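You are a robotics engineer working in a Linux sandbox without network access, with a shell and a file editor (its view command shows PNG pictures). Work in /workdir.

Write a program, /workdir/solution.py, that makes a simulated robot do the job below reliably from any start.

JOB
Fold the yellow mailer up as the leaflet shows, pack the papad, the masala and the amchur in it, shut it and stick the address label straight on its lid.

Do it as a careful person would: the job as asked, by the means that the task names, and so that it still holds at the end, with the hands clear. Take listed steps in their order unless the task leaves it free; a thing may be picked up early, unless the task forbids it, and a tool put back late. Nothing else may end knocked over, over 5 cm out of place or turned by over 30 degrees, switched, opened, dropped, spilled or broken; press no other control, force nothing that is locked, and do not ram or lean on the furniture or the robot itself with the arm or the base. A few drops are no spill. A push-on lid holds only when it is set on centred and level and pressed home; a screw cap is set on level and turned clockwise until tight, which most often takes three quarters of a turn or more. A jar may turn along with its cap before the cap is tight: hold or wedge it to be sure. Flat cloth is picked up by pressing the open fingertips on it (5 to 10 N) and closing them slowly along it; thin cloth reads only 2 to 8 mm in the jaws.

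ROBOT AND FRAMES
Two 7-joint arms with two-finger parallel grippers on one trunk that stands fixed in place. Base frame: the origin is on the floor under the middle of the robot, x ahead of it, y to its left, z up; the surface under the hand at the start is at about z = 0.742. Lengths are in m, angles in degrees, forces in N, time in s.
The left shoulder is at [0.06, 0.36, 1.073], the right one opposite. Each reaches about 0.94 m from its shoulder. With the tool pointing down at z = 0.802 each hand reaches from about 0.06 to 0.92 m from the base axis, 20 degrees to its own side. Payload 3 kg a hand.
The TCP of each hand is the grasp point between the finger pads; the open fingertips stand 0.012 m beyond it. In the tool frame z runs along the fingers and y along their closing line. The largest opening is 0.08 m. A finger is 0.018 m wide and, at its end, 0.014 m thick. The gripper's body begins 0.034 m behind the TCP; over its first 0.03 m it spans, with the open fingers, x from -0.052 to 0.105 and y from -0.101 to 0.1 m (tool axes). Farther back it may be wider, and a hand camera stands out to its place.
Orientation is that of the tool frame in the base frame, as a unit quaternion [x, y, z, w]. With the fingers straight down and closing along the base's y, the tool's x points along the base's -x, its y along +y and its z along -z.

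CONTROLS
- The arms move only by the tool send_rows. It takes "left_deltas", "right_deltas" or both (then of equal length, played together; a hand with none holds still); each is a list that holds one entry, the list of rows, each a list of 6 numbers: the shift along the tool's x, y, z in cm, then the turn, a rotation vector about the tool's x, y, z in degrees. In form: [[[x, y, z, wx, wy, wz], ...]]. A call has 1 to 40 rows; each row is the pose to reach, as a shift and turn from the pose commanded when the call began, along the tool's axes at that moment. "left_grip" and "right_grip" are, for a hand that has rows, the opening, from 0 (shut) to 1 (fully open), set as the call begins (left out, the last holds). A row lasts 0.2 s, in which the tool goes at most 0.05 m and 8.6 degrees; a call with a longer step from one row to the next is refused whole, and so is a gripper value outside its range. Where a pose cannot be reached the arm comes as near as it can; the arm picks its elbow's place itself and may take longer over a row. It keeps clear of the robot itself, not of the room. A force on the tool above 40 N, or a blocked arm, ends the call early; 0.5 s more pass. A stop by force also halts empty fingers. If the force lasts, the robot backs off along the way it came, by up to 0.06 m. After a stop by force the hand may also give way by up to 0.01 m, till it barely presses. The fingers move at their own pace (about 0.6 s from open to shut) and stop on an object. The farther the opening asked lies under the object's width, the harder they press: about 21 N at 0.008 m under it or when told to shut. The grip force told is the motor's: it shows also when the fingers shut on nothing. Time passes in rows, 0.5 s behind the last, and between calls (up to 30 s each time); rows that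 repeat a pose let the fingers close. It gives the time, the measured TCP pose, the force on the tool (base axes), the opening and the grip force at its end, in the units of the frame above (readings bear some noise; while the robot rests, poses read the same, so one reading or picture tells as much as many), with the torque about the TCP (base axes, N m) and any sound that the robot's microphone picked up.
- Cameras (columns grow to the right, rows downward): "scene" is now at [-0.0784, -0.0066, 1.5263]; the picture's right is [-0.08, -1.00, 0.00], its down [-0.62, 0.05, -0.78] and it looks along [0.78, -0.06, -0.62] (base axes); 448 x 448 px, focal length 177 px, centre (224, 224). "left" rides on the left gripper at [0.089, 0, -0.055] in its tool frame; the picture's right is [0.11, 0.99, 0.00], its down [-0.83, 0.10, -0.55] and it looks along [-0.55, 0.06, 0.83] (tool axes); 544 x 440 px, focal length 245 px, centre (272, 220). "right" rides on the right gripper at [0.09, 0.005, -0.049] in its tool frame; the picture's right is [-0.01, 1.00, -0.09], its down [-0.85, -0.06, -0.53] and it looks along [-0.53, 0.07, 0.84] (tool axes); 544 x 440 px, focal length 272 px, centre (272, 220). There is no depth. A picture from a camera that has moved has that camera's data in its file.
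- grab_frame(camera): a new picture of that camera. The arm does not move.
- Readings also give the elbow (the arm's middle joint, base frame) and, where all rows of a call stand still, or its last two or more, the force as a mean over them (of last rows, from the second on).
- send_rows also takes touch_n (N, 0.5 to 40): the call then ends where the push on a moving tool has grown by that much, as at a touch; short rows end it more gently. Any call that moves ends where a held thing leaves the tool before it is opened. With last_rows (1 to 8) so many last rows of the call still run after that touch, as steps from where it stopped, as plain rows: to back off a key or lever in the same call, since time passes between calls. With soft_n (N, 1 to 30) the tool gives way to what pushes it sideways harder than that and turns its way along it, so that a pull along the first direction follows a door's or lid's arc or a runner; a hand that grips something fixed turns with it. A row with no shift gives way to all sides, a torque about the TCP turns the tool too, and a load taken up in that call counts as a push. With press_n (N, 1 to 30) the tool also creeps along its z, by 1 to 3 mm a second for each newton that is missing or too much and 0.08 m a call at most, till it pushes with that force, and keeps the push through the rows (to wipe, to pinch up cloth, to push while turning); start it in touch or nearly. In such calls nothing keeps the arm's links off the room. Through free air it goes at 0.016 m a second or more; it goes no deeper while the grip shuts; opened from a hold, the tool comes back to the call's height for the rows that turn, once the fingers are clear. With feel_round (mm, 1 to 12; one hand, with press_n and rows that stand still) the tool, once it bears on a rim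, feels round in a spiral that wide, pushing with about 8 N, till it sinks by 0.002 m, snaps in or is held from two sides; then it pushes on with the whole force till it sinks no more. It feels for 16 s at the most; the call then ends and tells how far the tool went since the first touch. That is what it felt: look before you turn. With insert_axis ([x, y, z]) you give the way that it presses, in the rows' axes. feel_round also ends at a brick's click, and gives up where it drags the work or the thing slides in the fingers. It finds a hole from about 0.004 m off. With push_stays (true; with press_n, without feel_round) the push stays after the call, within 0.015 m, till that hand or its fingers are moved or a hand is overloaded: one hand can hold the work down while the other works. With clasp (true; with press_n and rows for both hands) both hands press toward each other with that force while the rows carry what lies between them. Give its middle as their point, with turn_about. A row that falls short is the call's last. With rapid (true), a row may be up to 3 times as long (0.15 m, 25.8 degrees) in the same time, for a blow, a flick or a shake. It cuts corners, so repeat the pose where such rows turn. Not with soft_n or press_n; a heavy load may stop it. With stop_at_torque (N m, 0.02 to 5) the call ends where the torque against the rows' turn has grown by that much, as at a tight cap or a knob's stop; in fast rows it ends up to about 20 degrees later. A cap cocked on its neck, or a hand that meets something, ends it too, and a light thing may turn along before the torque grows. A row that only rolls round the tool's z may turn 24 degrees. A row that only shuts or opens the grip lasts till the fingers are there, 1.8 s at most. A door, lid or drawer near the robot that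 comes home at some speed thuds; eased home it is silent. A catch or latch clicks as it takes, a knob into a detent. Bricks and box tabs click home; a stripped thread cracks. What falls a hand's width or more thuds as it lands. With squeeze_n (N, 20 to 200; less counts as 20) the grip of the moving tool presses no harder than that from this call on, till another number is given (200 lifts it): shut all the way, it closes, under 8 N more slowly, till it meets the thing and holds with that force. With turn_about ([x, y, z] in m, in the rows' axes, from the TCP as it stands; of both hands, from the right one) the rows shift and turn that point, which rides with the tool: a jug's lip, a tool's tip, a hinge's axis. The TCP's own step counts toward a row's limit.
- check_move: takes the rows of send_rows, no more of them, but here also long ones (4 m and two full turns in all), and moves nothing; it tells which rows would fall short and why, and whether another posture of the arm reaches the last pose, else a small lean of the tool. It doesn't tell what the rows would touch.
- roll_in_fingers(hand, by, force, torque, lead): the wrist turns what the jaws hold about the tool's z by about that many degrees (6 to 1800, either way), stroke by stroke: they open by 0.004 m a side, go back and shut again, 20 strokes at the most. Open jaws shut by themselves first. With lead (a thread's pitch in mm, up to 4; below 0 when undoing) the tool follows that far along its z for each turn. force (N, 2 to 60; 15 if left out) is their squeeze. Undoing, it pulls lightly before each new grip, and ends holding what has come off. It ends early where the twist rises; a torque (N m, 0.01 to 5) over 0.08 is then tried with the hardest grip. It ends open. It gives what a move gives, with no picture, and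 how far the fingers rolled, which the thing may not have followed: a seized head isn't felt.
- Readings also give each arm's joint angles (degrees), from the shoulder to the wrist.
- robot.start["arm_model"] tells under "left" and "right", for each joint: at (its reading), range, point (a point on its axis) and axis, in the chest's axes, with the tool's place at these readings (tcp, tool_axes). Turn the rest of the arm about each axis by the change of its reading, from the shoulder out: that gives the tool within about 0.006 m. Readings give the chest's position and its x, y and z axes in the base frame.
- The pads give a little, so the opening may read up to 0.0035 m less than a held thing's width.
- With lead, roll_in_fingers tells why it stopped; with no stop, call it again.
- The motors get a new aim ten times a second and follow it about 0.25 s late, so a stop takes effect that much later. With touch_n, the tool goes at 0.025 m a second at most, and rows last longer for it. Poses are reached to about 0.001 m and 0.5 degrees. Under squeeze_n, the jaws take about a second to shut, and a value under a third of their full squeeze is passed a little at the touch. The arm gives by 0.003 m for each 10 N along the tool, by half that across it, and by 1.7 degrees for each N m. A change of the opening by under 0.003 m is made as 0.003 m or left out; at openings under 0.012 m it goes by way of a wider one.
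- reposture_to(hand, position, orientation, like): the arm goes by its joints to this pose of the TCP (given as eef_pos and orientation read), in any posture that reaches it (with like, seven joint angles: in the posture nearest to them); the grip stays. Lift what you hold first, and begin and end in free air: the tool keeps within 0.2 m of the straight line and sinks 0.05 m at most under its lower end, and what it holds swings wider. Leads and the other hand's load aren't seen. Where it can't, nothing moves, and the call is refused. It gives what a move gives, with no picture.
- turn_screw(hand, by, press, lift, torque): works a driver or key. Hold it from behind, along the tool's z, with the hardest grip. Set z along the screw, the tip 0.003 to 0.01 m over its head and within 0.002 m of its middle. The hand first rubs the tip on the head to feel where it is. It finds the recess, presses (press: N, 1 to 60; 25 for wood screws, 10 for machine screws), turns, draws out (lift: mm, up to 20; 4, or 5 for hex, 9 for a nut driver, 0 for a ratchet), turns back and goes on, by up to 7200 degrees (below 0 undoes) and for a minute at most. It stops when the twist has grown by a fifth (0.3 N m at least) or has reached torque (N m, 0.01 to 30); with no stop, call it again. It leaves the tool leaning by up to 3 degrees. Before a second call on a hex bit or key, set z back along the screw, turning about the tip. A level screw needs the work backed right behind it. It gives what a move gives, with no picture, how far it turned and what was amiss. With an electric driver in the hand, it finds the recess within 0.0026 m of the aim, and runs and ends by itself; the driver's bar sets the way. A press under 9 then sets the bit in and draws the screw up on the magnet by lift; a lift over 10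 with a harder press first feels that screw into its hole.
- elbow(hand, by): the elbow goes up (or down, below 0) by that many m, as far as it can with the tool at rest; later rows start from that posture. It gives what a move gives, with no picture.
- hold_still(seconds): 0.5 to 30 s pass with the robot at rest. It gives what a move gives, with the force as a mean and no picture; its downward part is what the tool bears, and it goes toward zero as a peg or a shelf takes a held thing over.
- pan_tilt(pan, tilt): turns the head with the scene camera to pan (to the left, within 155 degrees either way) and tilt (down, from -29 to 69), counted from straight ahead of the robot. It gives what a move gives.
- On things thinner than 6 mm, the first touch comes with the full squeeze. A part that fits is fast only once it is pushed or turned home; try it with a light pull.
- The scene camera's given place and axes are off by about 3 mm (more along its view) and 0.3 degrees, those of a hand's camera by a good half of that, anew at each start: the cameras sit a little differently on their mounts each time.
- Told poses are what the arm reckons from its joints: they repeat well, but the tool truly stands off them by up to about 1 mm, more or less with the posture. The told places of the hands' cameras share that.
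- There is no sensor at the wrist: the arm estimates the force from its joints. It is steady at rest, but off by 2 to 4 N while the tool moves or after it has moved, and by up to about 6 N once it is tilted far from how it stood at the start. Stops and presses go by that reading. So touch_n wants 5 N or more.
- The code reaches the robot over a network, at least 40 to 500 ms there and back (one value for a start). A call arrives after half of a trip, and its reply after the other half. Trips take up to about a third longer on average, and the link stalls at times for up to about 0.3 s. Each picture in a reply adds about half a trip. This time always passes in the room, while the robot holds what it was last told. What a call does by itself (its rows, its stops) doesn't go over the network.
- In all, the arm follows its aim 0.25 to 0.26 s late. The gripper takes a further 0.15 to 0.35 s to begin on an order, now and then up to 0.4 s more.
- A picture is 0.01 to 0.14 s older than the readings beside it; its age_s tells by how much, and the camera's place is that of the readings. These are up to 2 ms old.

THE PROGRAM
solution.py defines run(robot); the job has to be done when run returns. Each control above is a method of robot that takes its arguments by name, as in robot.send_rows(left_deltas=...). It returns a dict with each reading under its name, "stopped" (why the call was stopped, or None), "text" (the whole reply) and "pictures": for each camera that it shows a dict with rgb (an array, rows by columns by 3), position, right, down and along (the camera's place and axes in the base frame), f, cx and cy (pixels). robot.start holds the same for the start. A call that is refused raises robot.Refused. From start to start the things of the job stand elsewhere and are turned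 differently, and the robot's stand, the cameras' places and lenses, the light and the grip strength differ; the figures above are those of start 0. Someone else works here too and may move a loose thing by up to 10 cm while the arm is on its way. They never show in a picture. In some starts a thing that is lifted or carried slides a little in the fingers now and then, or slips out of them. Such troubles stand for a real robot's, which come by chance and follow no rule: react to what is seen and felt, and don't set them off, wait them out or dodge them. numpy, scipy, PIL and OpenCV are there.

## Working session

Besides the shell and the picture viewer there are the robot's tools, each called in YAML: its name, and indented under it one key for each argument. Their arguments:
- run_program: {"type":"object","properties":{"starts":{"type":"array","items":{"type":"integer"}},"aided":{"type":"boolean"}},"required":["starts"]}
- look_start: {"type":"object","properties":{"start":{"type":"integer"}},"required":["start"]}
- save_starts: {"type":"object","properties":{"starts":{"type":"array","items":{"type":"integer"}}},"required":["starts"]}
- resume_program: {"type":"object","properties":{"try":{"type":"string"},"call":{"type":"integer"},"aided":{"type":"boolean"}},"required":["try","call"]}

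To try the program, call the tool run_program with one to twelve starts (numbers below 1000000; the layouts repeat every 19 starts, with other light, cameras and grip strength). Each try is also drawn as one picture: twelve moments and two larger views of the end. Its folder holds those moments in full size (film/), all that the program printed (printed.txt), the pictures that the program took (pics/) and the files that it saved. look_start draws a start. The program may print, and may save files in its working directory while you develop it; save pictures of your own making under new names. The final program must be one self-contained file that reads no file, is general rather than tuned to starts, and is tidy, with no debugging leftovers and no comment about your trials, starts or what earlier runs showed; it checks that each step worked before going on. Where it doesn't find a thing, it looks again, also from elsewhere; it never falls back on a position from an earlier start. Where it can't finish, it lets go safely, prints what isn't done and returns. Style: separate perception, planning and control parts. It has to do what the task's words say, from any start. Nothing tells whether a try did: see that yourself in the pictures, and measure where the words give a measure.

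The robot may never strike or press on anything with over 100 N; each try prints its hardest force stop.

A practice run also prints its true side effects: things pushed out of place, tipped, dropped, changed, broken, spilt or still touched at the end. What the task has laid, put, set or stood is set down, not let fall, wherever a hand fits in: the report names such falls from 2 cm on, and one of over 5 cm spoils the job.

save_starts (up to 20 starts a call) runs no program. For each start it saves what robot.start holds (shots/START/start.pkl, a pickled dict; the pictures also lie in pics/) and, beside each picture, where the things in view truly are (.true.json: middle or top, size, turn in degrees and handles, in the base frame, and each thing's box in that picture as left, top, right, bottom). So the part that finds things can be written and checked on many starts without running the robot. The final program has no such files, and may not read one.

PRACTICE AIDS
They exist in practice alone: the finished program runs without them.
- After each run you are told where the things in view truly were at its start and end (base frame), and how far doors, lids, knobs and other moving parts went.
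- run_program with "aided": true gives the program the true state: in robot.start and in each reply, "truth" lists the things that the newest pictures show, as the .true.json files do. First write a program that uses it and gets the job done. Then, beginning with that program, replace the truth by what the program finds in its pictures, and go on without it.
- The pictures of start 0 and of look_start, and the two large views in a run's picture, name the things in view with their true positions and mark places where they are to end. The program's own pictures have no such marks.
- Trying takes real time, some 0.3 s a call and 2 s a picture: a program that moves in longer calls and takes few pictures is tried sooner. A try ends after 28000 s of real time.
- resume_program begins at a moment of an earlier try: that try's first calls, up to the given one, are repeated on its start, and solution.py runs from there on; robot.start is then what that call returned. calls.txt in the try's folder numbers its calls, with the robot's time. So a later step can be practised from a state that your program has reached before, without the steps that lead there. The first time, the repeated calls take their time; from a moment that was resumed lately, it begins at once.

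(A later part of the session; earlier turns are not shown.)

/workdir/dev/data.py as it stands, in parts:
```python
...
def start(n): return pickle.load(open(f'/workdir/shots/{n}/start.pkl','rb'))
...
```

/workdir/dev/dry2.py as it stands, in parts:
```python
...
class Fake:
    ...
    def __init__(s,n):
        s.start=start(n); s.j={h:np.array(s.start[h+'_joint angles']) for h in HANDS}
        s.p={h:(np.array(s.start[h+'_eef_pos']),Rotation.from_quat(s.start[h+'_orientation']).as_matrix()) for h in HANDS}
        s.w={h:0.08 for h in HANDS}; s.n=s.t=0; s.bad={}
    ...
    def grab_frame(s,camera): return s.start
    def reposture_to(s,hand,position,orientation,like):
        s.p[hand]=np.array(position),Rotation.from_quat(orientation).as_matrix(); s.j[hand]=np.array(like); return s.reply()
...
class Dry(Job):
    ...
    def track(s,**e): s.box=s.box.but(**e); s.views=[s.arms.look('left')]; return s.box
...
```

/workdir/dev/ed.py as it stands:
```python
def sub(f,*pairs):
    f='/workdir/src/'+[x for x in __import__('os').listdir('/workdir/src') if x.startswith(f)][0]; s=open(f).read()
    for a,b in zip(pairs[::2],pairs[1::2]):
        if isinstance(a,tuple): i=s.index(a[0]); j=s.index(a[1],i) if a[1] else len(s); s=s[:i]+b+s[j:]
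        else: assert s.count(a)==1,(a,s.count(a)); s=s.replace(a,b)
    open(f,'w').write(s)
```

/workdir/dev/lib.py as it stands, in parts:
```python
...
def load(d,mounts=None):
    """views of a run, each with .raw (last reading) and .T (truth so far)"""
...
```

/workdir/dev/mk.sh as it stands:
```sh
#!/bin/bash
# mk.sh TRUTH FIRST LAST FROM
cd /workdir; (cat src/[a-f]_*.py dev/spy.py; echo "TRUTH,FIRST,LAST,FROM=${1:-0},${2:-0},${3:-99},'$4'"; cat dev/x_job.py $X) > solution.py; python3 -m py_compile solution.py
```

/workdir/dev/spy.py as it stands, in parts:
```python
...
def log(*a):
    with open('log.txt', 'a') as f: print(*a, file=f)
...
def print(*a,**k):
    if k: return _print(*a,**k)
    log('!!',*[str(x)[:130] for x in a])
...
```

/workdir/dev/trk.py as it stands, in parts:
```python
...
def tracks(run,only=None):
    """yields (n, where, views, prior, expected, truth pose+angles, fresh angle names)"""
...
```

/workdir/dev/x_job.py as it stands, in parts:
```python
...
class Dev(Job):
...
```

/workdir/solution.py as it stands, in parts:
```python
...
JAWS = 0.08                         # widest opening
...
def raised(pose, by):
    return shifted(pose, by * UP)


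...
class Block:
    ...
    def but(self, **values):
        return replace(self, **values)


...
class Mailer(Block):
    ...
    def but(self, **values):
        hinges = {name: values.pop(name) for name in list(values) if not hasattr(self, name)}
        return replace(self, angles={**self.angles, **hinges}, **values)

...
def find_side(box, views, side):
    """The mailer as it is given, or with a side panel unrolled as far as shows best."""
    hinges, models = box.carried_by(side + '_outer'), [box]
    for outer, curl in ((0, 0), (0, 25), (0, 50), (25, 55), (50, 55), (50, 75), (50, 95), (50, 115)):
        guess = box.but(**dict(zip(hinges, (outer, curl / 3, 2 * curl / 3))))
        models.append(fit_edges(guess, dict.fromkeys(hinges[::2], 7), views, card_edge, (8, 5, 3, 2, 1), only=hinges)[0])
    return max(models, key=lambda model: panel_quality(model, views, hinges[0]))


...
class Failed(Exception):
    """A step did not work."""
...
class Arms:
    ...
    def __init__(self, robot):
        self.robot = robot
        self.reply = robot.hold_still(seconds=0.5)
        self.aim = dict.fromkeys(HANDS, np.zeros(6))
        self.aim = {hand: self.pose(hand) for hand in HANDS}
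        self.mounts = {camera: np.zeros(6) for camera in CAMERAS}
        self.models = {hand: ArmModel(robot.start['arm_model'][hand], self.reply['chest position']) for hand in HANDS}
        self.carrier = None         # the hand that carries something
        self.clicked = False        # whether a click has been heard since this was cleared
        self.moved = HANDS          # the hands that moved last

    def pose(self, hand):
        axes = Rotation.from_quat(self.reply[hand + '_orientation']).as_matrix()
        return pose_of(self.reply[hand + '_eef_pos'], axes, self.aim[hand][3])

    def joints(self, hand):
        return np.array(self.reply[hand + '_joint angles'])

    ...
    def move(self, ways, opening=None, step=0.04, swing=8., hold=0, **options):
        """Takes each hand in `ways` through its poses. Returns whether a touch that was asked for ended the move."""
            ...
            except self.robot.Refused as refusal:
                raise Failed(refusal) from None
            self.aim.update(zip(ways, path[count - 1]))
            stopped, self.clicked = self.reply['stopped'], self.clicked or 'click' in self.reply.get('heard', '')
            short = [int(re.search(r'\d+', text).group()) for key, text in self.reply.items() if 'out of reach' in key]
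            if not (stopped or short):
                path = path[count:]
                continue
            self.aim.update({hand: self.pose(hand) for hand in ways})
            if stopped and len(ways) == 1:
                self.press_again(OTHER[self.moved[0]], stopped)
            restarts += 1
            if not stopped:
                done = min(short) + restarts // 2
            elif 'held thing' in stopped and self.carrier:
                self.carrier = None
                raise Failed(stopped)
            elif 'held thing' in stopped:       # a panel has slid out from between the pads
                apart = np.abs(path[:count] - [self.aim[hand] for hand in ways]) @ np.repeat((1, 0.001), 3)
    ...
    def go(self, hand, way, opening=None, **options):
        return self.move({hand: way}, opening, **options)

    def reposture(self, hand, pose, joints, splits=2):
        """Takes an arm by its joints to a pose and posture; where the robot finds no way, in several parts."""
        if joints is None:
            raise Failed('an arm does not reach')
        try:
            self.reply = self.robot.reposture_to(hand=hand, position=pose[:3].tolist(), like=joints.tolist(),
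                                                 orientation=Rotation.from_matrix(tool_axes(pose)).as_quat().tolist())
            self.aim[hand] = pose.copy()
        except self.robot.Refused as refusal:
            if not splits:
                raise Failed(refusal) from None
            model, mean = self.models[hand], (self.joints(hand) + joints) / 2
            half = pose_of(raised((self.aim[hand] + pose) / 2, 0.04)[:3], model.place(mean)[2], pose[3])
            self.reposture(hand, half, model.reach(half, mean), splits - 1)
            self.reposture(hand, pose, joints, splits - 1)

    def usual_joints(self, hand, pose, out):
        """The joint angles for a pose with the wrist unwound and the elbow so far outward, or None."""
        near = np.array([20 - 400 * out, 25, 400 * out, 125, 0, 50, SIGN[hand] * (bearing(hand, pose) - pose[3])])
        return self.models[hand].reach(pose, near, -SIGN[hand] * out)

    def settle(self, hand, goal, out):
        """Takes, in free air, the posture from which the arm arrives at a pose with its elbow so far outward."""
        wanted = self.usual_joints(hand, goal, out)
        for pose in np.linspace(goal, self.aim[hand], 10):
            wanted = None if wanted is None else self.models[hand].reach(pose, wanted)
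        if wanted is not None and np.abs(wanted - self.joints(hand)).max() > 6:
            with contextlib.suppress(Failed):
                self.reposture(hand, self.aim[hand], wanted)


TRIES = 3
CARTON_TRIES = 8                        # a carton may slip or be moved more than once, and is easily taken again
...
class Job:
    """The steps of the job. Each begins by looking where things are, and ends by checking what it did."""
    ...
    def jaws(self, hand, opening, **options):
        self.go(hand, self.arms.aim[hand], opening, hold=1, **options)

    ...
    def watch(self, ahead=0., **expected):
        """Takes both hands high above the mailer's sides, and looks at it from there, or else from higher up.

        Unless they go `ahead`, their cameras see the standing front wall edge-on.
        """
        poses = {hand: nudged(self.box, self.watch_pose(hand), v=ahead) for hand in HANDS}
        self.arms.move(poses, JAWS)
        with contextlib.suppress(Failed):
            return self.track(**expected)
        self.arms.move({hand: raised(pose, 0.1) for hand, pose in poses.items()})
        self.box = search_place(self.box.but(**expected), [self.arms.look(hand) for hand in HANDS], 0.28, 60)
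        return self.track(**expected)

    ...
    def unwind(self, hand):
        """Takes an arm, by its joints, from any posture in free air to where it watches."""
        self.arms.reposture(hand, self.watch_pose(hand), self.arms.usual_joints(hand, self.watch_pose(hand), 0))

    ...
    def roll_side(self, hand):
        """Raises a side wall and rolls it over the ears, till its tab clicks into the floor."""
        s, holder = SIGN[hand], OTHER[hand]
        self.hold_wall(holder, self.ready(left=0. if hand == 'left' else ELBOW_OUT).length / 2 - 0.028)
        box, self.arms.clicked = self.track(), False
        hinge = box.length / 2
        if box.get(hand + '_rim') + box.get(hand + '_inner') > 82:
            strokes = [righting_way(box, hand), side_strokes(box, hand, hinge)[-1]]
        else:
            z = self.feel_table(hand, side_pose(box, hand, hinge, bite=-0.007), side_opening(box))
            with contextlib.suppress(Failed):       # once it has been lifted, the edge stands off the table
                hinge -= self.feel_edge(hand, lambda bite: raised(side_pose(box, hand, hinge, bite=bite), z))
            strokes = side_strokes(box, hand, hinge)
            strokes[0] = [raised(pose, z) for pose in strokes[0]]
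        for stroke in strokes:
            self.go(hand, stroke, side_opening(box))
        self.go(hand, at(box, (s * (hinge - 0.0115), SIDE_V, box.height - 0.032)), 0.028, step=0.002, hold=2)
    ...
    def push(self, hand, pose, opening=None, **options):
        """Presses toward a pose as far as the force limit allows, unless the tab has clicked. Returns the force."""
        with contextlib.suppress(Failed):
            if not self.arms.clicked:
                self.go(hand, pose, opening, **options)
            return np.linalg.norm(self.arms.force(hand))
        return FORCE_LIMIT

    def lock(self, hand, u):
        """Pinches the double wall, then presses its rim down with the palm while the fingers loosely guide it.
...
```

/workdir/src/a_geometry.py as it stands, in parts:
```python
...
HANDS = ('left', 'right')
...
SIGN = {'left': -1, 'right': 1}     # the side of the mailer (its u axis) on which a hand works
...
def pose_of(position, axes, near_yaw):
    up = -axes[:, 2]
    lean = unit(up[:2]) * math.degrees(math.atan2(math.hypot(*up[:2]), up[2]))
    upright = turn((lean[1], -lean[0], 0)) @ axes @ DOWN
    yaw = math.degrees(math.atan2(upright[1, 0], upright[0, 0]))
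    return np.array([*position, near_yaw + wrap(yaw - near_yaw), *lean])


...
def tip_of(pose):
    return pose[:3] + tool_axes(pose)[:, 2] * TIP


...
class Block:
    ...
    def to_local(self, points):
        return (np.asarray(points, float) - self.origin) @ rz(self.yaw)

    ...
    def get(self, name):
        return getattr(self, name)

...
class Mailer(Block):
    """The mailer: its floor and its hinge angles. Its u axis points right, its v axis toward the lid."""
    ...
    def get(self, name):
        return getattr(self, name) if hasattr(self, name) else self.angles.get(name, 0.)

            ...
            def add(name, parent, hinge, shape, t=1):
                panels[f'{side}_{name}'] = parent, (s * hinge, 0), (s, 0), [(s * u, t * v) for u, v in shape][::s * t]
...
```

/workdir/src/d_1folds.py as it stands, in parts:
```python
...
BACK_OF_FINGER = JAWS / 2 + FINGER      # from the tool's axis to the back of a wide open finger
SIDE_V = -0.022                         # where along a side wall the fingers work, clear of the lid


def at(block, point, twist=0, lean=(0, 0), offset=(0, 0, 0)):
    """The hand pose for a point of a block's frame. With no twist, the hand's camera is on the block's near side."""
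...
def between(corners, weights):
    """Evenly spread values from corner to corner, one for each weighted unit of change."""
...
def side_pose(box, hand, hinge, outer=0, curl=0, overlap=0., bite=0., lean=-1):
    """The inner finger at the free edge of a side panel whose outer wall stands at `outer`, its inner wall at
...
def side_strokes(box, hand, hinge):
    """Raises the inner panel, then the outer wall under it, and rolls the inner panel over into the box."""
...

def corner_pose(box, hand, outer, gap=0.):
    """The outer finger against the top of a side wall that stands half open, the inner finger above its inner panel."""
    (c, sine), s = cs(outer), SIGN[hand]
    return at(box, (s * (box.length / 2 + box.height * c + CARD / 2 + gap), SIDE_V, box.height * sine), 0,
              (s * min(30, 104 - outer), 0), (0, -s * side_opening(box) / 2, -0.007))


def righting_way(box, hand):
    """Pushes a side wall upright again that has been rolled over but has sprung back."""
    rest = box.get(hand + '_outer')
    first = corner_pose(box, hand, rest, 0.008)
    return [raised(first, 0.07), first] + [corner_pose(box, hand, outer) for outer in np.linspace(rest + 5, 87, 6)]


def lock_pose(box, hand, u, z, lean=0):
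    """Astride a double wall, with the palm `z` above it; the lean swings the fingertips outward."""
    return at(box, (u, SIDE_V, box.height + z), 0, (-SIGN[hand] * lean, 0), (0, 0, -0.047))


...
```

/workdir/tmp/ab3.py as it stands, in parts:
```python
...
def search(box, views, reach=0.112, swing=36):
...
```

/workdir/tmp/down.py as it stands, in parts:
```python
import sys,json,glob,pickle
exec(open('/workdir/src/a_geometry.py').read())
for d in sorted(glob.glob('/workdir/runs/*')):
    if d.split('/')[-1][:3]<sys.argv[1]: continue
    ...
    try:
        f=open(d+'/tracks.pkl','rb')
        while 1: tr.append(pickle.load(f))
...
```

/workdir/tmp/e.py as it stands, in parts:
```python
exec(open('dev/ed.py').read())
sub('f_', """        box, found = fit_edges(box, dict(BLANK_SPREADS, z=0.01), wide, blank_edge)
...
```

```bash
cd /workdir && sed -n 125,167p src/a_geometry.py; sed -n 1,24p src/d_2layout.py; grep -n "def station_cost\|def stations\|def .*station" src/d_2layout.py; cat > tmp/sing.py <<'E'
import json,glob,pickle,numpy as np,re,collections,sys
rows=[]; big=[]; sw=collections.defaultdict(list); low=collections.defaultdict(list)
for d in sorted(glob.glob('runs/*')):
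    n=d.split('/')[-1].replace('_start','_')
    if n[:3]<sys.argv[1]: continue
    try: R=[json.loads(l) for l in open(d+'/raw.jsonl')]
    except Exception: continue
    R=[r for r in R if 'left_joint angles' in r]; rows.append(n)
    for a,r in zip(R,R[1:]):
        w=[x.split('+')[0] for x in r['where'] if not x.startswith('go2')] or ['?']
        if r.get('stopped'):
            k=re.search(r'\((\w+) hand\).*limit at (\d+)',r['stopped'])
            if k and int(k[2])>58: big.append((n,r['n'],w[:2],k[1],int(k[2]),[round(x) for x in r[k[1]+'_joint angles']]))
        if r['call']!='send_rows': continue
        for h in ('left','right'):
            j0,j=np.array(a[h+'_joint angles']),np.array(r[h+'_joint angles'])
            dp=np.linalg.norm(np.subtract(r[h+'_eef_pos'],a[h+'_eef_pos']))
            if abs(j[2]-j0[2])>12 and dp<0.07 and min(abs(j[1]),abs(j0[1]))>8: sw[(h,w[0],w[-1])].append((n,round(j[2]-j0[2]),round(j0[3]),round(j0[5])))
            if abs(j[5])<14 and r[h+'_eef_pos'][2]<0.80: low[(h,w[-1])].append((round(j[5]),n))
print(len(rows),'runs; hard stops'); [print(' ',b) for b in big]
print('swings'); [print(' ',k,len(v),v[-4:]) for k,v in sw.items()]
print('straight wrist near table'); [print(' ',k,len({n for _,n in v}),sorted({n:j for j,n in sorted(v,reverse=True)}.items(),key=lambda x:x[1])[:6]) for k,v in low.items()]
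E
python3 tmp/sing.py 068; python3 -c "
import pickle,glob
m=pickle.load(open(sorted(glob.glob('shots/*/start.pkl'))[0],'rb'))['arm_model']['left']; print(m['range'])"
```

```text
class ArmModel:
    """The kinematics of one arm."""

    def __init__(self, told, chest):
        self.zero, self.range = np.array(told['at']), np.array(told['range'])
        self.points = np.array(told['point'] + [told['tcp']]) + chest
        self.axes, self.tool = unit(told['axis']), np.array(told['tool_axes']).T

    def place(self, joints):
        """The places of the joints and the TCP, the joints' axes, and the tool's axes."""
        turned, shift, points, axes = np.eye(3), np.zeros(3), [], []
        for point, axis, angle in zip(self.points, self.axes, joints - self.zero):
            points.append(turned @ point + shift)
            axes.append(turned @ axis)
            step = turn(axis * angle)
            turned, shift = turned @ step, shift + turned @ (point - step @ point)
        return np.array(points + [turned @ self.points[-1] + shift]), np.array(axes), turned @ self.tool

    def reach(self, pose, joints, elbow=None):
        """The joint angles nearest to `joints` that give a pose, or None.

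        `elbow` is how far the elbow is to stand to the left of the line from the shoulder to the wrist.
        """
        for _ in range(40):
            points, axes, tool = self.place(joints)
            error = np.r_[pose[:3] - points[-1], Rotation.from_matrix(tool_axes(pose) @ tool.T).as_rotvec()]
            slope = np.vstack([np.cross(axes, points[-1] - points[:-1]).T, axes.T])
            if elbow is not None:
                left = unit(np.cross(UP, points[5] - points[0]))
                error = np.r_[error, elbow - (points[3] - points[0]) @ left]
                slope = np.vstack([slope, np.cross(axes, points[3] - points[:-1]) @ left * (np.arange(7) < 3)])
            if np.abs(error).max() < 1e-3:
                return joints
            step = np.degrees(slope.T @ np.linalg.solve(slope @ slope.T + 1e-4 * np.eye(len(error)), error))
            joints = np.clip(joints + step * min(1, 25 / np.abs(step).max()), *self.range.T)
        return None

    def balls(self, joints):
        """Balls that cover the arm from the shoulder to the wrist."""
        points = self.place(joints)[0]
        return lift(np.vstack([np.linspace(points[0], points[3], 5), np.linspace(points[3], points[5], 8)[1:]]), 0.08)




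PIVOT = np.array([0, 0.03, 0])          # the point of the blank about which it is dragged round
PLACE_SCALE = (1, 1, 0.003)             # makes the parts of a place [x, y, yaw] comparable
NEAREST, FARTHEST = 0.35, 0.765         # comfortable level distances of a wrist from its shoulder
SHOULDER_HEIGHT, STRETCHED = 1.073, 0.785
GRIP_HEIGHT = 0.0105                    # from the bottom of a held carton up to the fingertips
GRIP_BACK, GRIP_LEAN = 0.008, 6         # a carton is held off its middle and aslant, so that the hand clears the lid


def shortfall(value, wanted):
    return np.maximum(wanted - value, 0)


def strain(hand, wrists):
    """How far wrist places lie outside the comfortable range of an arm."""
    distance = np.linalg.norm(wrists[..., :2] - shoulder(hand), axis=-1)
    return shortfall(distance, NEAREST) + shortfall(FARTHEST, distance)


def wrist_of(pose):
    return pose[:3] - 0.207 * tool_axes(pose)[:, 2]


81:def station_costs(box, room, cartons, places):
98:def plan_stations(stages, room, cartons):
110:def plan_drag(box, station, room, cartons):
143 runs; hard stops
  ('072_4', 221, ['swing_ear', 'fold_ear'], 'right', 65, [-36, 27, 47, 137, -41, 31, 30])
  ('088_1011', 552, ['take_label'], 'right', 60, [29, 13, -32, 156, 149, 47, 106])
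  ('093_74', 130, ['slide', 'drag'], 'right', 62, [-40, 37, 49, 142, -70, 31, -20])
  ('093_74', 176, ['slide', 'drag'], 'right', 60, [-38, 41, 51, 139, -71, 35, -16])
  ('094_74', 240, ['custom'], 'right', 68, [-58, 35, 43, 143, -46, 19, -66])
  ('102_167', 350, ['feel_edge', 'feel_edge'], 'left', 114, [35, 19, -1, 156, 2, 4, 49])
swings
  ('right', 'take', 'make_room') 25 [('093_87', -13, 64, 71), ('102_152', 12, 64, 71), ('102_152', 14, 86, 61), ('102_152', 18, 67, 70)]
  ('right', 'roll_side', 'roll_side') 107 [('099_207', 16, 141, 24), ('099_207', 14, 136, 27), ('102_148', 13, 132, 29), ('102_148', -13, 134, 22)]
  ('left', 'take', 'make_room') 100 [('099_207', 17, 86, 62), ('099_207', 21, 113, 51), ('102_148', 21, 109, 53), ('102_167', 22, 110, 52)]
  ('left', 'withdraw', 'withdraw') 14 [('081_57', -14, 135, 55), ('081_57', -16, 136, 54), ('088_1087', 17, 139, 26), ('093_74', 14, 130, 28)]
  ('right', 'withdraw', 'withdraw') 20 [('081_72', 18, 140, 29), ('081_72', 14, 134, 34), ('088_1043', 27, 150, 21), ('092_101', 32, 149, 2)]
  ('left', 'roll_side', 'roll_side') 161 [('102_167', 39, 155, 6), ('102_167', -17, 152, 4), ('102_167', 38, 156, 4), ('102_167', -17, 152, 5)]
  ('left', 'lock', 'roll_side') 1 [('068_12', 13, 133, 31)]
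  ('right', 'lock', 'roll_side') 1 [('068_12', 15, 136, 26)]
  ('left', 'take', 'pack') 71 [('088_79', -15, 127, 55), ('092_97', -12, 141, 44), ('092_98', -35, 158, 19), ('099_169', -24, 152, 32)]
  ('right', 'fold_flap', 'fold_flap') 18 [('082_78', 14, 131, 32), ('088_1063', 13, 127, 36), ('088_1095', 18, 139, 34), ('088_79', 13, 124, 41)]
  ('right', 'tuck', 'tuck') 68 [('099_169', -14, 127, 52), ('099_169', -12, 137, 45), ('099_188', -14, 125, 54), ('099_207', -14, 124, 54)]
  ('left', 'find_carton', 'pack') 15 [('088_1095', -18, 155, 26), ('088_79', -16, 160, 23), ('092_98', -13, 160, 24), ('099_169', -12, 156, 35)]
  ('left', 'pack', 'pack') 3 [('070_11', 13, 143, 36), ('070_11', 13, 143, 36), ('070_19', 14, 142, 38)]
  ('left', 'watch', 'withdraw') 5 [('070_11', -14, 139, 55), ('070_19', -14, 138, 56), ('070_19', -14, 138, 55), ('070_19', -15, 138, 55)]
  ('left', 'park', 'make_room') 3 [('070_13', 15, 78, 42), ('070_20', -13, 132, 14), ('070_4', 34, 150, 4)]
  ('right', 'watch', 'drag') 4 [('070_4', 22, 120, 64), ('074_34', 13, 130, 65), ('102_148', 12, 130, 65), ('102_167', 13, 129, 65)]
  ('left', 'lay_label', 'lay_label') 1 [('071_11', -34, 28, 91)]
  ('left', 'set_down', 'make_room') 27 [('088_79', -17, 132, 16), ('092_92', -26, 97, 43), ('092_98', -17, 132, 16), ('093_89', 15, 80, 44)]
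  ('right', 'take_label', 'take_label') 5 [('073_29', 15, 135, 55), ('080_67', 15, 135, 55), ('080_70', 16, 132, 36), ('080_70', 80, 136, 36)]
  ('right', 'pry', 'fold_front') 3 [('071_17', 14, 158, 11), ('091_82', 13, 154, 8), ('099_169', 13, 156, 11)]
  ('right', 'slide', 'drag') 2 [('072_26', 16, 124, 21), ('102_167', -15, 136, 24)]
  ('left', 'clicks', 'roll_side') 2 [('072_27', -13, 142, 14), ('074_46', -13, 143, 14)]
  ('left', 'swing_ear', 'fold_ear') 7 [('082_74', -13, 125, -27), ('088_1043', -15, 122, -27), ('088_1095', -30, 123, -23), ('099_131', -13, 125, -27)]
  ('right', 'take', 'pack') 9 [('082_75', 20, 156, 39), ('082_75', 55, 163, 21), ('088_1063', 20, 156, 40), ('088_1063', 54, 163, 21)]
  ('right', 'swing_ear', 'fold_ear') 3 [('072_4', -13, 128, 44), ('072_4', -17, 128, 43), ('072_4', -14, 128, 44)]
  ('right', 'fold_front', 'fold_front') 5 [('074_34', 19, 154, 19), ('081_72', 27, 157, 12), ('092_91', 15, 152, 21), ('102_167', 22, 155, 17)]
  ('right', 'find_carton', 'pack') 1 [('073_34', 12, 86, 42)]
  ('left', 'fold_wing', 'fold_wing') 3 [('074_38', 13, 118, -16), ('082_57', -23, 107, -15), ('082_76', 12, 124, -5)]
  ('left', 'fold_back', 'fold_back') 1 [('074_43', 17, 88, 57)]
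  ('left', 'go_', 'make_room') 9 [('078_36', -12, 91, 60), ('078_36', 18, 86, 62), ('078_36', 19, 113, 51), ('078_4', 12, 160, -6)]
  ('left', 'go_', 'roll_side') 15 [('078_36', -14, 152, 12), ('078_4', 19, 150, 8), ('078_43', 41, 153, 7), ('078_43', -15, 150, 10)]
  ('right', 'go_', 'roll_side') 11 [('078_36', 16, 143, 23), ('078_36', 15, 137, 26), ('078_4', 12, 105, 39), ('078_43', 14, 126, 31)]
  ('left', 'go_', 'pack') 10 [('077_4', -17, 138, 49), ('077_4', -15, 146, 26), ('078_26', -15, 144, 32), ('078_4', -14, 144, 37)]
  ('right', 'go_', 'fold_flap') 2 [('077_21', 14, 130, 34), ('077_30', 13, 127, 33)]
  ('right', 'go_', 'tuck') 10 [('077_36', -13, 137, 43), ('077_36', -14, 111, 58), ('077_43', -13, 113, 56), ('078_36', -14, 125, 53)]
  ('right', 'go_', 'make_room') 1 [('077_30', 14, 64, 71)]
  ('left', 'go_', 'withdraw') 1 [('077_30', -13, 138, 56)]
  ('right', 'go_', 'fold_front') 1 [('077_36', 13, 156, 12)]
  ('left', 'go_', 'fold_back') 1 [('077_43', 17, 88, 57)]
  ('left', 'survey', 'survey') 1 [('091_82', 13, 126, 46)]
  ('right', 'watch', 'folded') 1 [('091_82', 12, 143, 61)]
  ('left', 'take', 'custom') 6 [('094_74', 21, 113, 51), ('094_93', -12, 91, 60), ('094_93', 18, 86, 62), ('094_93', 20, 113, 51)]
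straight wrist near table
  ('right', 'survey') 43 [('099_131', 3), ('093_74', 3), ('082_74', 3), ('093_93', 3), ('078_36', 3), ('073_36', 3)]
  ('right', 'fold_ear') 101 [('099_207', -14), ('074_50', -14), ('099_150', -14), ('078_36', -14), ('091_82', -13), ('072_2', -13)]
  ('left', 'fold_ear') 108 [('082_76', -14), ('071_13', -13), ('071_11', -13), ('072_13', -12), ('068_12', -8), ('080_69', -8)]
  ('left', 'roll_side') 101 [('071_15', -14), ('071_17', -11), ('077_36', -9), ('074_44', -8), ('072_25', -8), ('092_101', -8)]
  ('left', 'make_room') 58 [('078_4', -6), ('070_20', -2), ('102_167', -2), ('102_148', -1), ('092_91', -1), ('081_72', -1)]
  ('right', 'roll_side') 25 [('071_2', -6), ('072_31', -5), ('080_69', -3), ('088_1095', -3), ('074_50', -3), ('074_44', 0)]
  ('right', 'fold_front') 24 [('091_82', 3), ('088_1043', 4), ('068_12', 6), ('072_25', 6), ('092_93', 6), ('099_188', 7)]
  ('left', 'fold_flap') 1 [('068_12', 9)]
  ('right', 'drag') 34 [('092_91', -10), ('073_34', -9), ('071_15', -9), ('081_72', -8), ('102_167', -7), ('102_148', -7)]
  ('left', 'drag') 23 [('088_1011', -14), ('088_1087', -7), ('074_4', -3), ('077_4', 0), ('073_4', 2), ('078_4', 3)]
  ('right', 'fold_wing') 11 [('072_27', -12), ('074_46', -11), ('082_78', -9), ('088_79', -9), ('077_21', -7), ('073_21', -7)]
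  ('right', 'pack') 4 [('074_56', 5), ('082_75', 6), ('088_1063', 6), ('072_37', 14)]
  ('right', 'withdraw') 2 [('080_69', -2), ('102_154', 13)]
  ('left', 'pack') 2 [('082_78', 0), ('088_79', 13)]
  ('right', 'custom') 2 [('094_74', 3), ('094_93', 3)]
  ('left', 'custom') 1 [('094_74', 10)]
[[-164.0, 164.0], [-99.0, 99.0], [-164.0, 164.0], [6.0, 174.0], [-164.0, 164.0], [-33.0, 179.0], [-209.0, 119.0]]
```

```bash
cd /workdir && cat > tmp/sw.py <<'E'
import json,glob,numpy as np,sys
out=[]
for d in sorted(glob.glob('runs/*')):
    n=d.split('/')[-1].replace('_start','_')
    if n[:3]<sys.argv[1]: continue
    try: R=[json.loads(l) for l in open(d+'/raw.jsonl')]
    except Exception: continue
    for i,r in enumerate(R):
        w=[x.split('+')[0] for x in r['where'] if not x.startswith(('go2','go_'))]
        if w[:2]==['feel_table','roll_side']:
            h=min(('left','right'),key=lambda h:r[h+'_eef_pos'][2]); k=i+1
            while k<len(R) and any('feel_' in x for x in R[k]['where']): k+=1
            if k+1>=len(R) or h+'_joint angles' not in R[k+1]: continue
            J=lambda m:np.array(R[m][h+'_joint angles'])
            out.append((h,round(J(i)[5]),n,J(i).round().astype(int).tolist(),f'edge dj3 {J(k-1)[2]-J(i)[2]:.0f} s1 {J(k)[2]-J(k-1)[2]:.0f} {R[k]["time"]-R[k-1]["time"]:.1f}s s2 {J(k+1)[2]-J(k)[2]:.0f} {R[k+1]["time"]-R[k]["time"]:.1f}s'))
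for h in ('left','right'):
    o=sorted(x for x in out if x[0]==h); print(h,len(o))
    seen=set()
    for x in o:
        if x[1]//3 not in seen or abs(float(x[4].split()[2]))>4: print(' ',*x[1:]); seen.add(x[1]//3)
E
python3 tmp/sw.py 072; sed -n 81,108p src/d_2layout.py
```

```text
left 0
right 0
def station_costs(box, room, cartons, places):
    """How hard the present stage of the work is at each of many places [x, y, yaw] of the mailer."""
    box = placed(box, (0, 0, 0))
    cost = (((places[:, 2] + 75) / 15) ** 2 + ((places[:, 0] - 0.56) / 0.1) ** 2 + (places[:, 1] / 0.15) ** 2) / 2
    for hand in HANDS:
        wrists = np.array([wrist_of(pose) for worker, pose, _ in working_poses(box) if worker == hand])
        cost += (strain(hand, set_out(places, wrists)).max(1) / 0.015) ** 2
    pressed = [tip_of(panel_hold(box, 'right')) + (0, v, 0) for v in (-0.04, 0.04)] + [(-box.length / 2 - 0.07, 0, 0)]
    cost += (shortfall(-room.table.gap(set_out(places, np.vstack([box.corners(), pressed]))).max(1), 0.035) / 0.01) ** 2
    taken = work_balls(box)
    for some in np.array_split(np.flatnonzero(cost < cost.min() + 100), 30):
        balls = set_out(places[some], taken)
        cost[some] += (shortfall(room_gap(room, balls), 0.03) / 0.008) ** 2
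        cost[some] += sum(0.6 * (ball_gap(carton, balls) < 0.02) for carton in cartons.values())
    return cost


def plan_stations(stages, room, cartons):
    """Pairs of places of the mailer for the two stages, the best first. Where there is room, both are the same."""
    spots = room.table.to_base(lift(plane_grid((-0.3, -0.23), (0.2, 0.02), 0.01), 0)).reshape(-1, 3)[:, :2]
    places = np.vstack([lift(spots, yaw) for yaw in range(-90, -54, 5)])
    first, second = (station_costs(box, room, cartons, places) for box in stages)
    good = np.argsort(second)[:300]
    onward = second[good] + 6 + cdist(places * PLACE_SCALE, places[good] * PLACE_SCALE) / 0.05
    moved = np.where(onward.min(1) < second, good[onward.argmin(1)], np.arange(len(places)))
    cost = first + np.minimum(onward.min(1), second)
    return np.stack([places, places[moved]], 1)[np.argsort(cost)], np.sort(cost)
```

```bash
cd /workdir && sed -i "s/if w\[:2\]==\['feel_table','roll_side'\]/if w[:1]==['feel_table'] and 'roll_side' in w/" tmp/sw.py && python3 tmp/sw.py 072; grep -n "def working_poses" -A16 src/d_2layout.py | cut -d- -f2-
```

```text
left 118
  -1 074_44 [27, 22, -1, 159, -3, -1, 44] edge dj3 -1 s1 40 3.1s s2 -2 2.2s
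  0 072_25 [27, 22, -1, 159, -5, 0, 44] edge dj3 -1 s1 40 3.2s s2 -2 2.3s
  3 077_36 [33, 19, -1, 158, -1, 3, 55] edge dj3 -1 s1 39 3.0s s2 -12 2.2s
  6 073_22 [12, 23, -2, 151, 2, 6, 14] edge dj3 -1 s1 37 3.1s s2 -4 2.4s
  9 072_27 [23, 26, -12, 147, 36, 9, -21] edge dj3 -2 s1 15 3.0s s2 -2 2.2s
  12 073_30 [22, 27, 2, 141, -8, 12, 50] edge dj3 -0 s1 24 3.0s s2 -5 2.3s
  15 082_76 [36, 28, -5, 138, 7, 15, 41] edge dj3 -1 s1 23 3.2s s2 -9 2.3s
  18 072_13 [16, 33, -10, 130, 14, 18, 14] edge dj3 -0 s1 21 3.3s s2 -5 2.6s
  21 088_1058 [9, 35, -6, 124, 6, 21, 13] edge dj3 -0 s1 19 3.3s s2 -4 2.3s
right 90
  21 072_31 [-32, 32, 33, 140, -58, 21, 44] edge dj3 -0 s1 18 2.9s s2 8 2.2s
  24 072_25 [-38, 37, 36, 136, -60, 24, 34] edge dj3 -0 s1 17 3.1s s2 8 2.3s
  27 074_46 [-14, 39, 34, 130, -54, 27, 61] edge dj3 0 s1 11 2.9s s2 4 2.2s
  30 073_21 [-31, 42, 34, 123, -51, 30, 26] edge dj3 -0 s1 15 3.0s s2 5 2.1s
  33 072_26 [-36, 45, 36, 119, -51, 33, 12] edge dj3 -0 s1 15 3.2s s2 6 2.5s
  36 077_30 [-32, 48, 37, 112, -50, 36, 17] edge dj3 -0 s1 13 3.1s s2 3 2.3s
  39 073_4 [-17, 51, 36, 106, -48, 39, 28] edge dj3 -0 s1 6 2.1s s2 10 2.7s
  56 074_32 [-14, 70, 46, 77, -55, 56, 28] edge dj3 -0 s1 10 3.0s s2 0 2.4s
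  57 072_13 [-13, 71, 46, 75, -55, 57, 22] edge dj3 -0 s1 10 3.3s s2 0 2.5s
  63 082_70 [-17, 77, 55, 72, -65, 63, 28] edge dj3 -0 s1 8 3.0s s2 2 2.2s
```

```bash
cd /workdir && cat > tmp/drift.py <<'E'
import sys,json,glob,pickle,collections
exec(open('/workdir/src/a_geometry.py').read())
allv=[]
for d in sorted(glob.glob('/workdir/runs/*')):
    n=d.split('/')[-1].replace('_start','_')
    if n[:3]<sys.argv[1]: continue
    try: R=[json.loads(l) for l in open(d+'/raw.jsonl')]
    except Exception: continue
    tr=[]
    try:
        f=open(d+'/tracks.pkl','rb')
        while 1: tr.append(pickle.load(f))
    except Exception: pass
    dirty=dict.fromkeys(HANDS,''); o=''
    for r in R:
        w=[x.split('+')[0] for x in r['where']] or ['?']
        if r.get('stopped'): dirty=dict.fromkeys(HANDS,'held' if 'held' in r['stopped'] else 'force' if 'limit' in r['stopped'] else 'touch')
        if r['call']=='reposture_to':
            p=[q for q in R if q['n']<r['n'] and 'left_joint angles' in q][-1]
            dirty[max(HANDS,key=lambda h:np.abs(np.subtract(r[h+'_joint angles'],p[h+'_joint angles'])).max())]=''
        if w[0]=='ready' and r['call']=='send_rows':
            old=[t for t in tr if t[1]<r['n']]
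            if not old: continue
            box=Mailer(**old[-1][4])
            for h in HANDS:
                p=pose_of(np.array(r[h+'_eef_pos']),Rotation.from_quat(r[h+'_orientation']).as_matrix(),0)
                e=(box.to_local(tip_of(p))-(SIGN[h]*.23,-.04,.12))*1000
                allv.append((dirty[h],np.abs(e).max()))
                if np.abs(e).max()>float(sys.argv[2]): o+=f' {w[-1]}:{h[0]}{dirty[h][:1].upper()}'+str(e.round(1).tolist()).replace(' ','')
    if o: print(n,o[:210])
for k in ('','touch','held','force'):
    v=[x for a,x in allv if a==k]
    if v: print(repr(k),len(v),np.percentile(v,[50,90,99,100]).round(1))
E
python3 tmp/drift.py 088 2.2; sed -n 262,345p runs/098_start131/calls.txt | awk '{printf "%s:%.1f%s ", $1, $2-p, substr($4,1,1); p=$2}'
```

```text
102_148  roll_side:lF[0.2,-0.8,-3.4]
102_152  roll_side:lF[-1.6,0.0,-3.3]
102_167  roll_side:lF[-0.9,-0.8,-5.8]
'' 733 [0.4 0.6 0.9 1.2]
'held' 68 [0.4 0.8 1.4 1.5]
'force' 11 [0.7 3.4 5.6 5.8]
262:576.2g 263:4.5s 264:1.5s 265:3.1s 266:2.2s 267:2.3s 268:1.1s 269:1.2s 270:1.3s 271:1.6s 272:1.3s 273:1.7s 274:1.2s 275:2.9s 276:2.1s 277:1.6s 278:2.9s 279:1.5s 280:3.0s 281:1.7s 282:3.1s 283:1.5s 284:1.7s 285:2.8s 286:2.2s 287:2.1s 288:0.2g 289:0.2g 290:0.3g 291:6.8r 292:2.0s 293:0.2g 294:0.2g 295:0.3g 296:3.5s 297:1.1s 298:1.1s 299:1.0s 300:1.1s 301:1.3s 302:1.0s 303:0.2g 304:0.3g 305:0.2g 306:4.6s 307:1.5s 308:3.1s 309:2.2s 310:2.3s 311:1.1s 312:1.2s 313:1.3s 314:1.5s 315:2.6s 316:2.9s 317:3.9s 318:1.8s 319:2.5s 320:2.5s 321:1.7s 322:0.8s 323:0.2g 324:0.3g 325:0.2g 326:5.5s 327:0.2g 328:0.3g 329:0.2g 330:3.9s 331:1.0s 332:1.1s 333:1.1s 334:1.0s 335:1.3s 336:1.0s 337:0.2g 338:0.3g 339:0.2g 340:4.7s 341:1.4s 342:3.1s 343:2.3s 344:2.2s 345:1.1s 
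```

```bash
cd /workdir && cat dev/ed.py && python3 - <<'E'
exec(open('dev/ed.py').read())
s=open('src/d_1folds.py').read()
old=s[s.index('def corner_pose'):s.index('def lock_pose')]
sub('d_1',old,'''def resumed_strokes(box, hand, hinge):
    """Rolls a side wall over that has sprung half open. With its creases soft, the outer wall follows only slowly."""
    outer, curl = box.get(hand + '_outer'), box.get(hand + '_rim') + box.get(hand + '_inner')
    risen = min(outer + 0.4 * (ASTRIDE - outer - curl), 90)
    first, astride = (outer - 7, curl - 11, .013), (risen, ASTRIDE - risen, .012)
    way = [side_pose(box, hand, hinge, *values, lean=0)
           for values in [first] + between([first, astride, (90, 140, -.002)], (1 / 6, 1 / 6))]
    return [[raised(way[0], 0.05), way[0]], way[1:]]


''')
sub('d_1','''clear of the lid

''','''clear of the lid
ASTRIDE = 195                           # the inner wall's slope at which the outer finger has passed the rim

''')
sub('f_','''        if box.get(hand + '_rim') + box.get(hand + '_inner') > 82:
            strokes = [righting_way(box, hand), side_strokes(box, hand, hinge)[-1]]
''','''        if box.get(hand + '_outer') > 20:
            strokes = resumed_strokes(box, hand, hinge)
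''')
sub('e_','''        self.moved = HANDS          # the hands that moved last
''','''        self.moved = HANDS          # the hands that moved last
        self.adrift = set()         # the hands whose aim a stop has made inexact
''')
sub('e_','''            self.aim.update({hand: self.pose(hand) for hand in ways})
''','''            self.aim.update({hand: self.pose(hand) for hand in ways})
            self.adrift.update(HANDS if stopped else ways)
''')
sub('e_','''            self.aim[hand] = pose.copy()
''','''            self.aim[hand] = pose.copy()
            self.adrift.discard(hand)
''')
sub('e_','''    def usual_joints(''','''    def realign(self):
        """Rows count from the commanded pose, which a stop changes. This makes it known again; it needs free air."""
        for hand in sorted(self.adrift):
            try:
                self.reposture(hand, self.aim[hand], self.joints(hand), splits=0)
            except Failed:
                self.aim[hand] = self.pose(hand)

    def usual_joints(''')
sub('f_','''        self.arms.move(poses, JAWS)
        with contextlib.suppress(Failed):
            return self.track(**expected)
''','''        self.arms.move(poses, JAWS)
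        self.arms.realign()
        with contextlib.suppress(Failed):
            return self.track(**expected)
''')
sub('f_','''                with contextlib.suppress(Failed):
                    self.unwind(hand)

    def attempt''','''                with contextlib.suppress(Failed):
                    self.unwind(hand)
        self.arms.realign()

    def attempt''')
sub('b_','(25, 55), (50, 55),','(25, 55), (50, 30), (50, 55),')
E
diff <(cat src_bak_098/[a-z]_*.py) <(cat src/[a-z]_*.py) | grep -c '^[<>]'
cat > dev/x_abort.py <<'E'

PLAN={'left':['s4','down','pinch'],'right':['s1','down','pinch']}
_init=Dev.__init__
def _init2(s,robot):
    _init(s,robot); go=s.go; s.count=0
    if int(robot.start['left_eef_pos'][0]*1e4)%2: PLAN['left'],PLAN['right']=['s2','down','pinch'],['s4','down','pinch']
    def abort(hand): raise Failed('injected '+PLAN[hand].pop(0))
    def go2(hand,way,opening=None,**k):
        f=sys._getframe(1); nx=(PLAN[hand] or [''])[0]
        if f.f_code.co_name=='roll_side' and opening==0.028 and nx=='down':
            a=s.arms.aim[hand]; go(hand,a+(way-a)*0.5,0.036,step=0.002); abort(hand)
        r=go(hand,way,opening,**k)
        if f.f_code.co_name=='roll_side' and nx[:1]=='s' and way is f.f_locals['strokes'][min(int(nx[1]),len(f.f_locals['strokes']))-1]: abort(hand)
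        return r
    s.go=go2; s.abort=abort
Dev.__init__=_init2
def _lock(s,hand,u):
    if PLAN[hand][:1]==['pinch']:
        s.push(hand, lock_pose(s.box, hand, u, 0.013), 0, step=0.002, hold=6)
        if not s.arms.clicked:
            s.jaws(hand,0.03); log('!! injected',PLAN[hand].pop(0)); return
    Job.lock(s,hand,u)
Dev.lock=_lock
_att=Job.attempt
Dev.attempt=lambda s,title,step,worked=None,tries=3: _att(s,title,step,worked,6 if 'roll' in title else tries)
_fs=find_side
def find_side(b,v,hand):
    r=_fs(b,v,hand); log('  side',hand,*[f'{r.get(hand+"_"+p):.0f}' for p in ('outer','rim','inner')]); return r
E
cat src/[a-z]_*.py > solution.py; OMP_NUM_THREADS=1 python3 dev/dry2.py 13 17 2>&1 | tail -4 | cut -c1-200; python3 - <<'E'
exec(open('/workdir/solution.py').read())
for o,r,i in ((46,32,47),(50,38,72),(48,10,18)):
    b=Mailer(.5,0,.75,-75,.185,.107,.053).but(left_outer=o,left_rim=r,left_inner=i)
    print([tuple((b.to_local(tip_of(p))[::2]*1000).round().astype(int).tolist()) for p in sum(resumed_strokes(b,'left',.0925),[])][::2])
E
X=dev/x_abort.py dev/mk.sh 0 0 12
```

```text
def sub(f,*pairs):
    f='/workdir/src/'+[x for x in __import__('os').listdir('/workdir/src') if x.startswith(f)][0]; s=open(f).read()
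    for a,b in zip(pairs[::2],pairs[1::2]):
        if isinstance(a,tuple): i=s.index(a[0]); j=s.index(a[1],i) if a[1] else len(s); s=s[:i]+b+s[j:]
        else: assert s.count(a)==1,(a,s.count(a)); s=s.replace(a,b)
    open(f,'w').write(s)
40
13 [0.69, 0.12, -80.0] drag: r j2 0@9 | front: r j2 1@15 | back: r j2 0@17 | lay_label: arm 9@17
raised papad 0.12
17 [0.49, -0.06, -70.0] ear: l j6 2@4 | pack: r room 4@5 | take_label: r j4 2@16, r room 5@18
[(-162, 128), (-156, 79), (-145, 78), (-135, 77), (-125, 73), (-117, 68), (-110, 62), (-104, 56), (-100, 52), (-92, 46), (-86, 37), (-82, 28)]
[(-138, 119), (-134, 67), (-125, 63), (-119, 58), (-113, 53), (-109, 49), (-98, 44), (-89, 37), (-82, 28)]
[(-201, 121), (-195, 75), (-181, 83), (-167, 87), (-155, 90), (-143, 90), (-131, 89), (-120, 85), (-110, 80), (-101, 74), (-94, 67), (-89, 59), (-85, 53), (-82, 46), (-81, 37), (-82, 28)]
```

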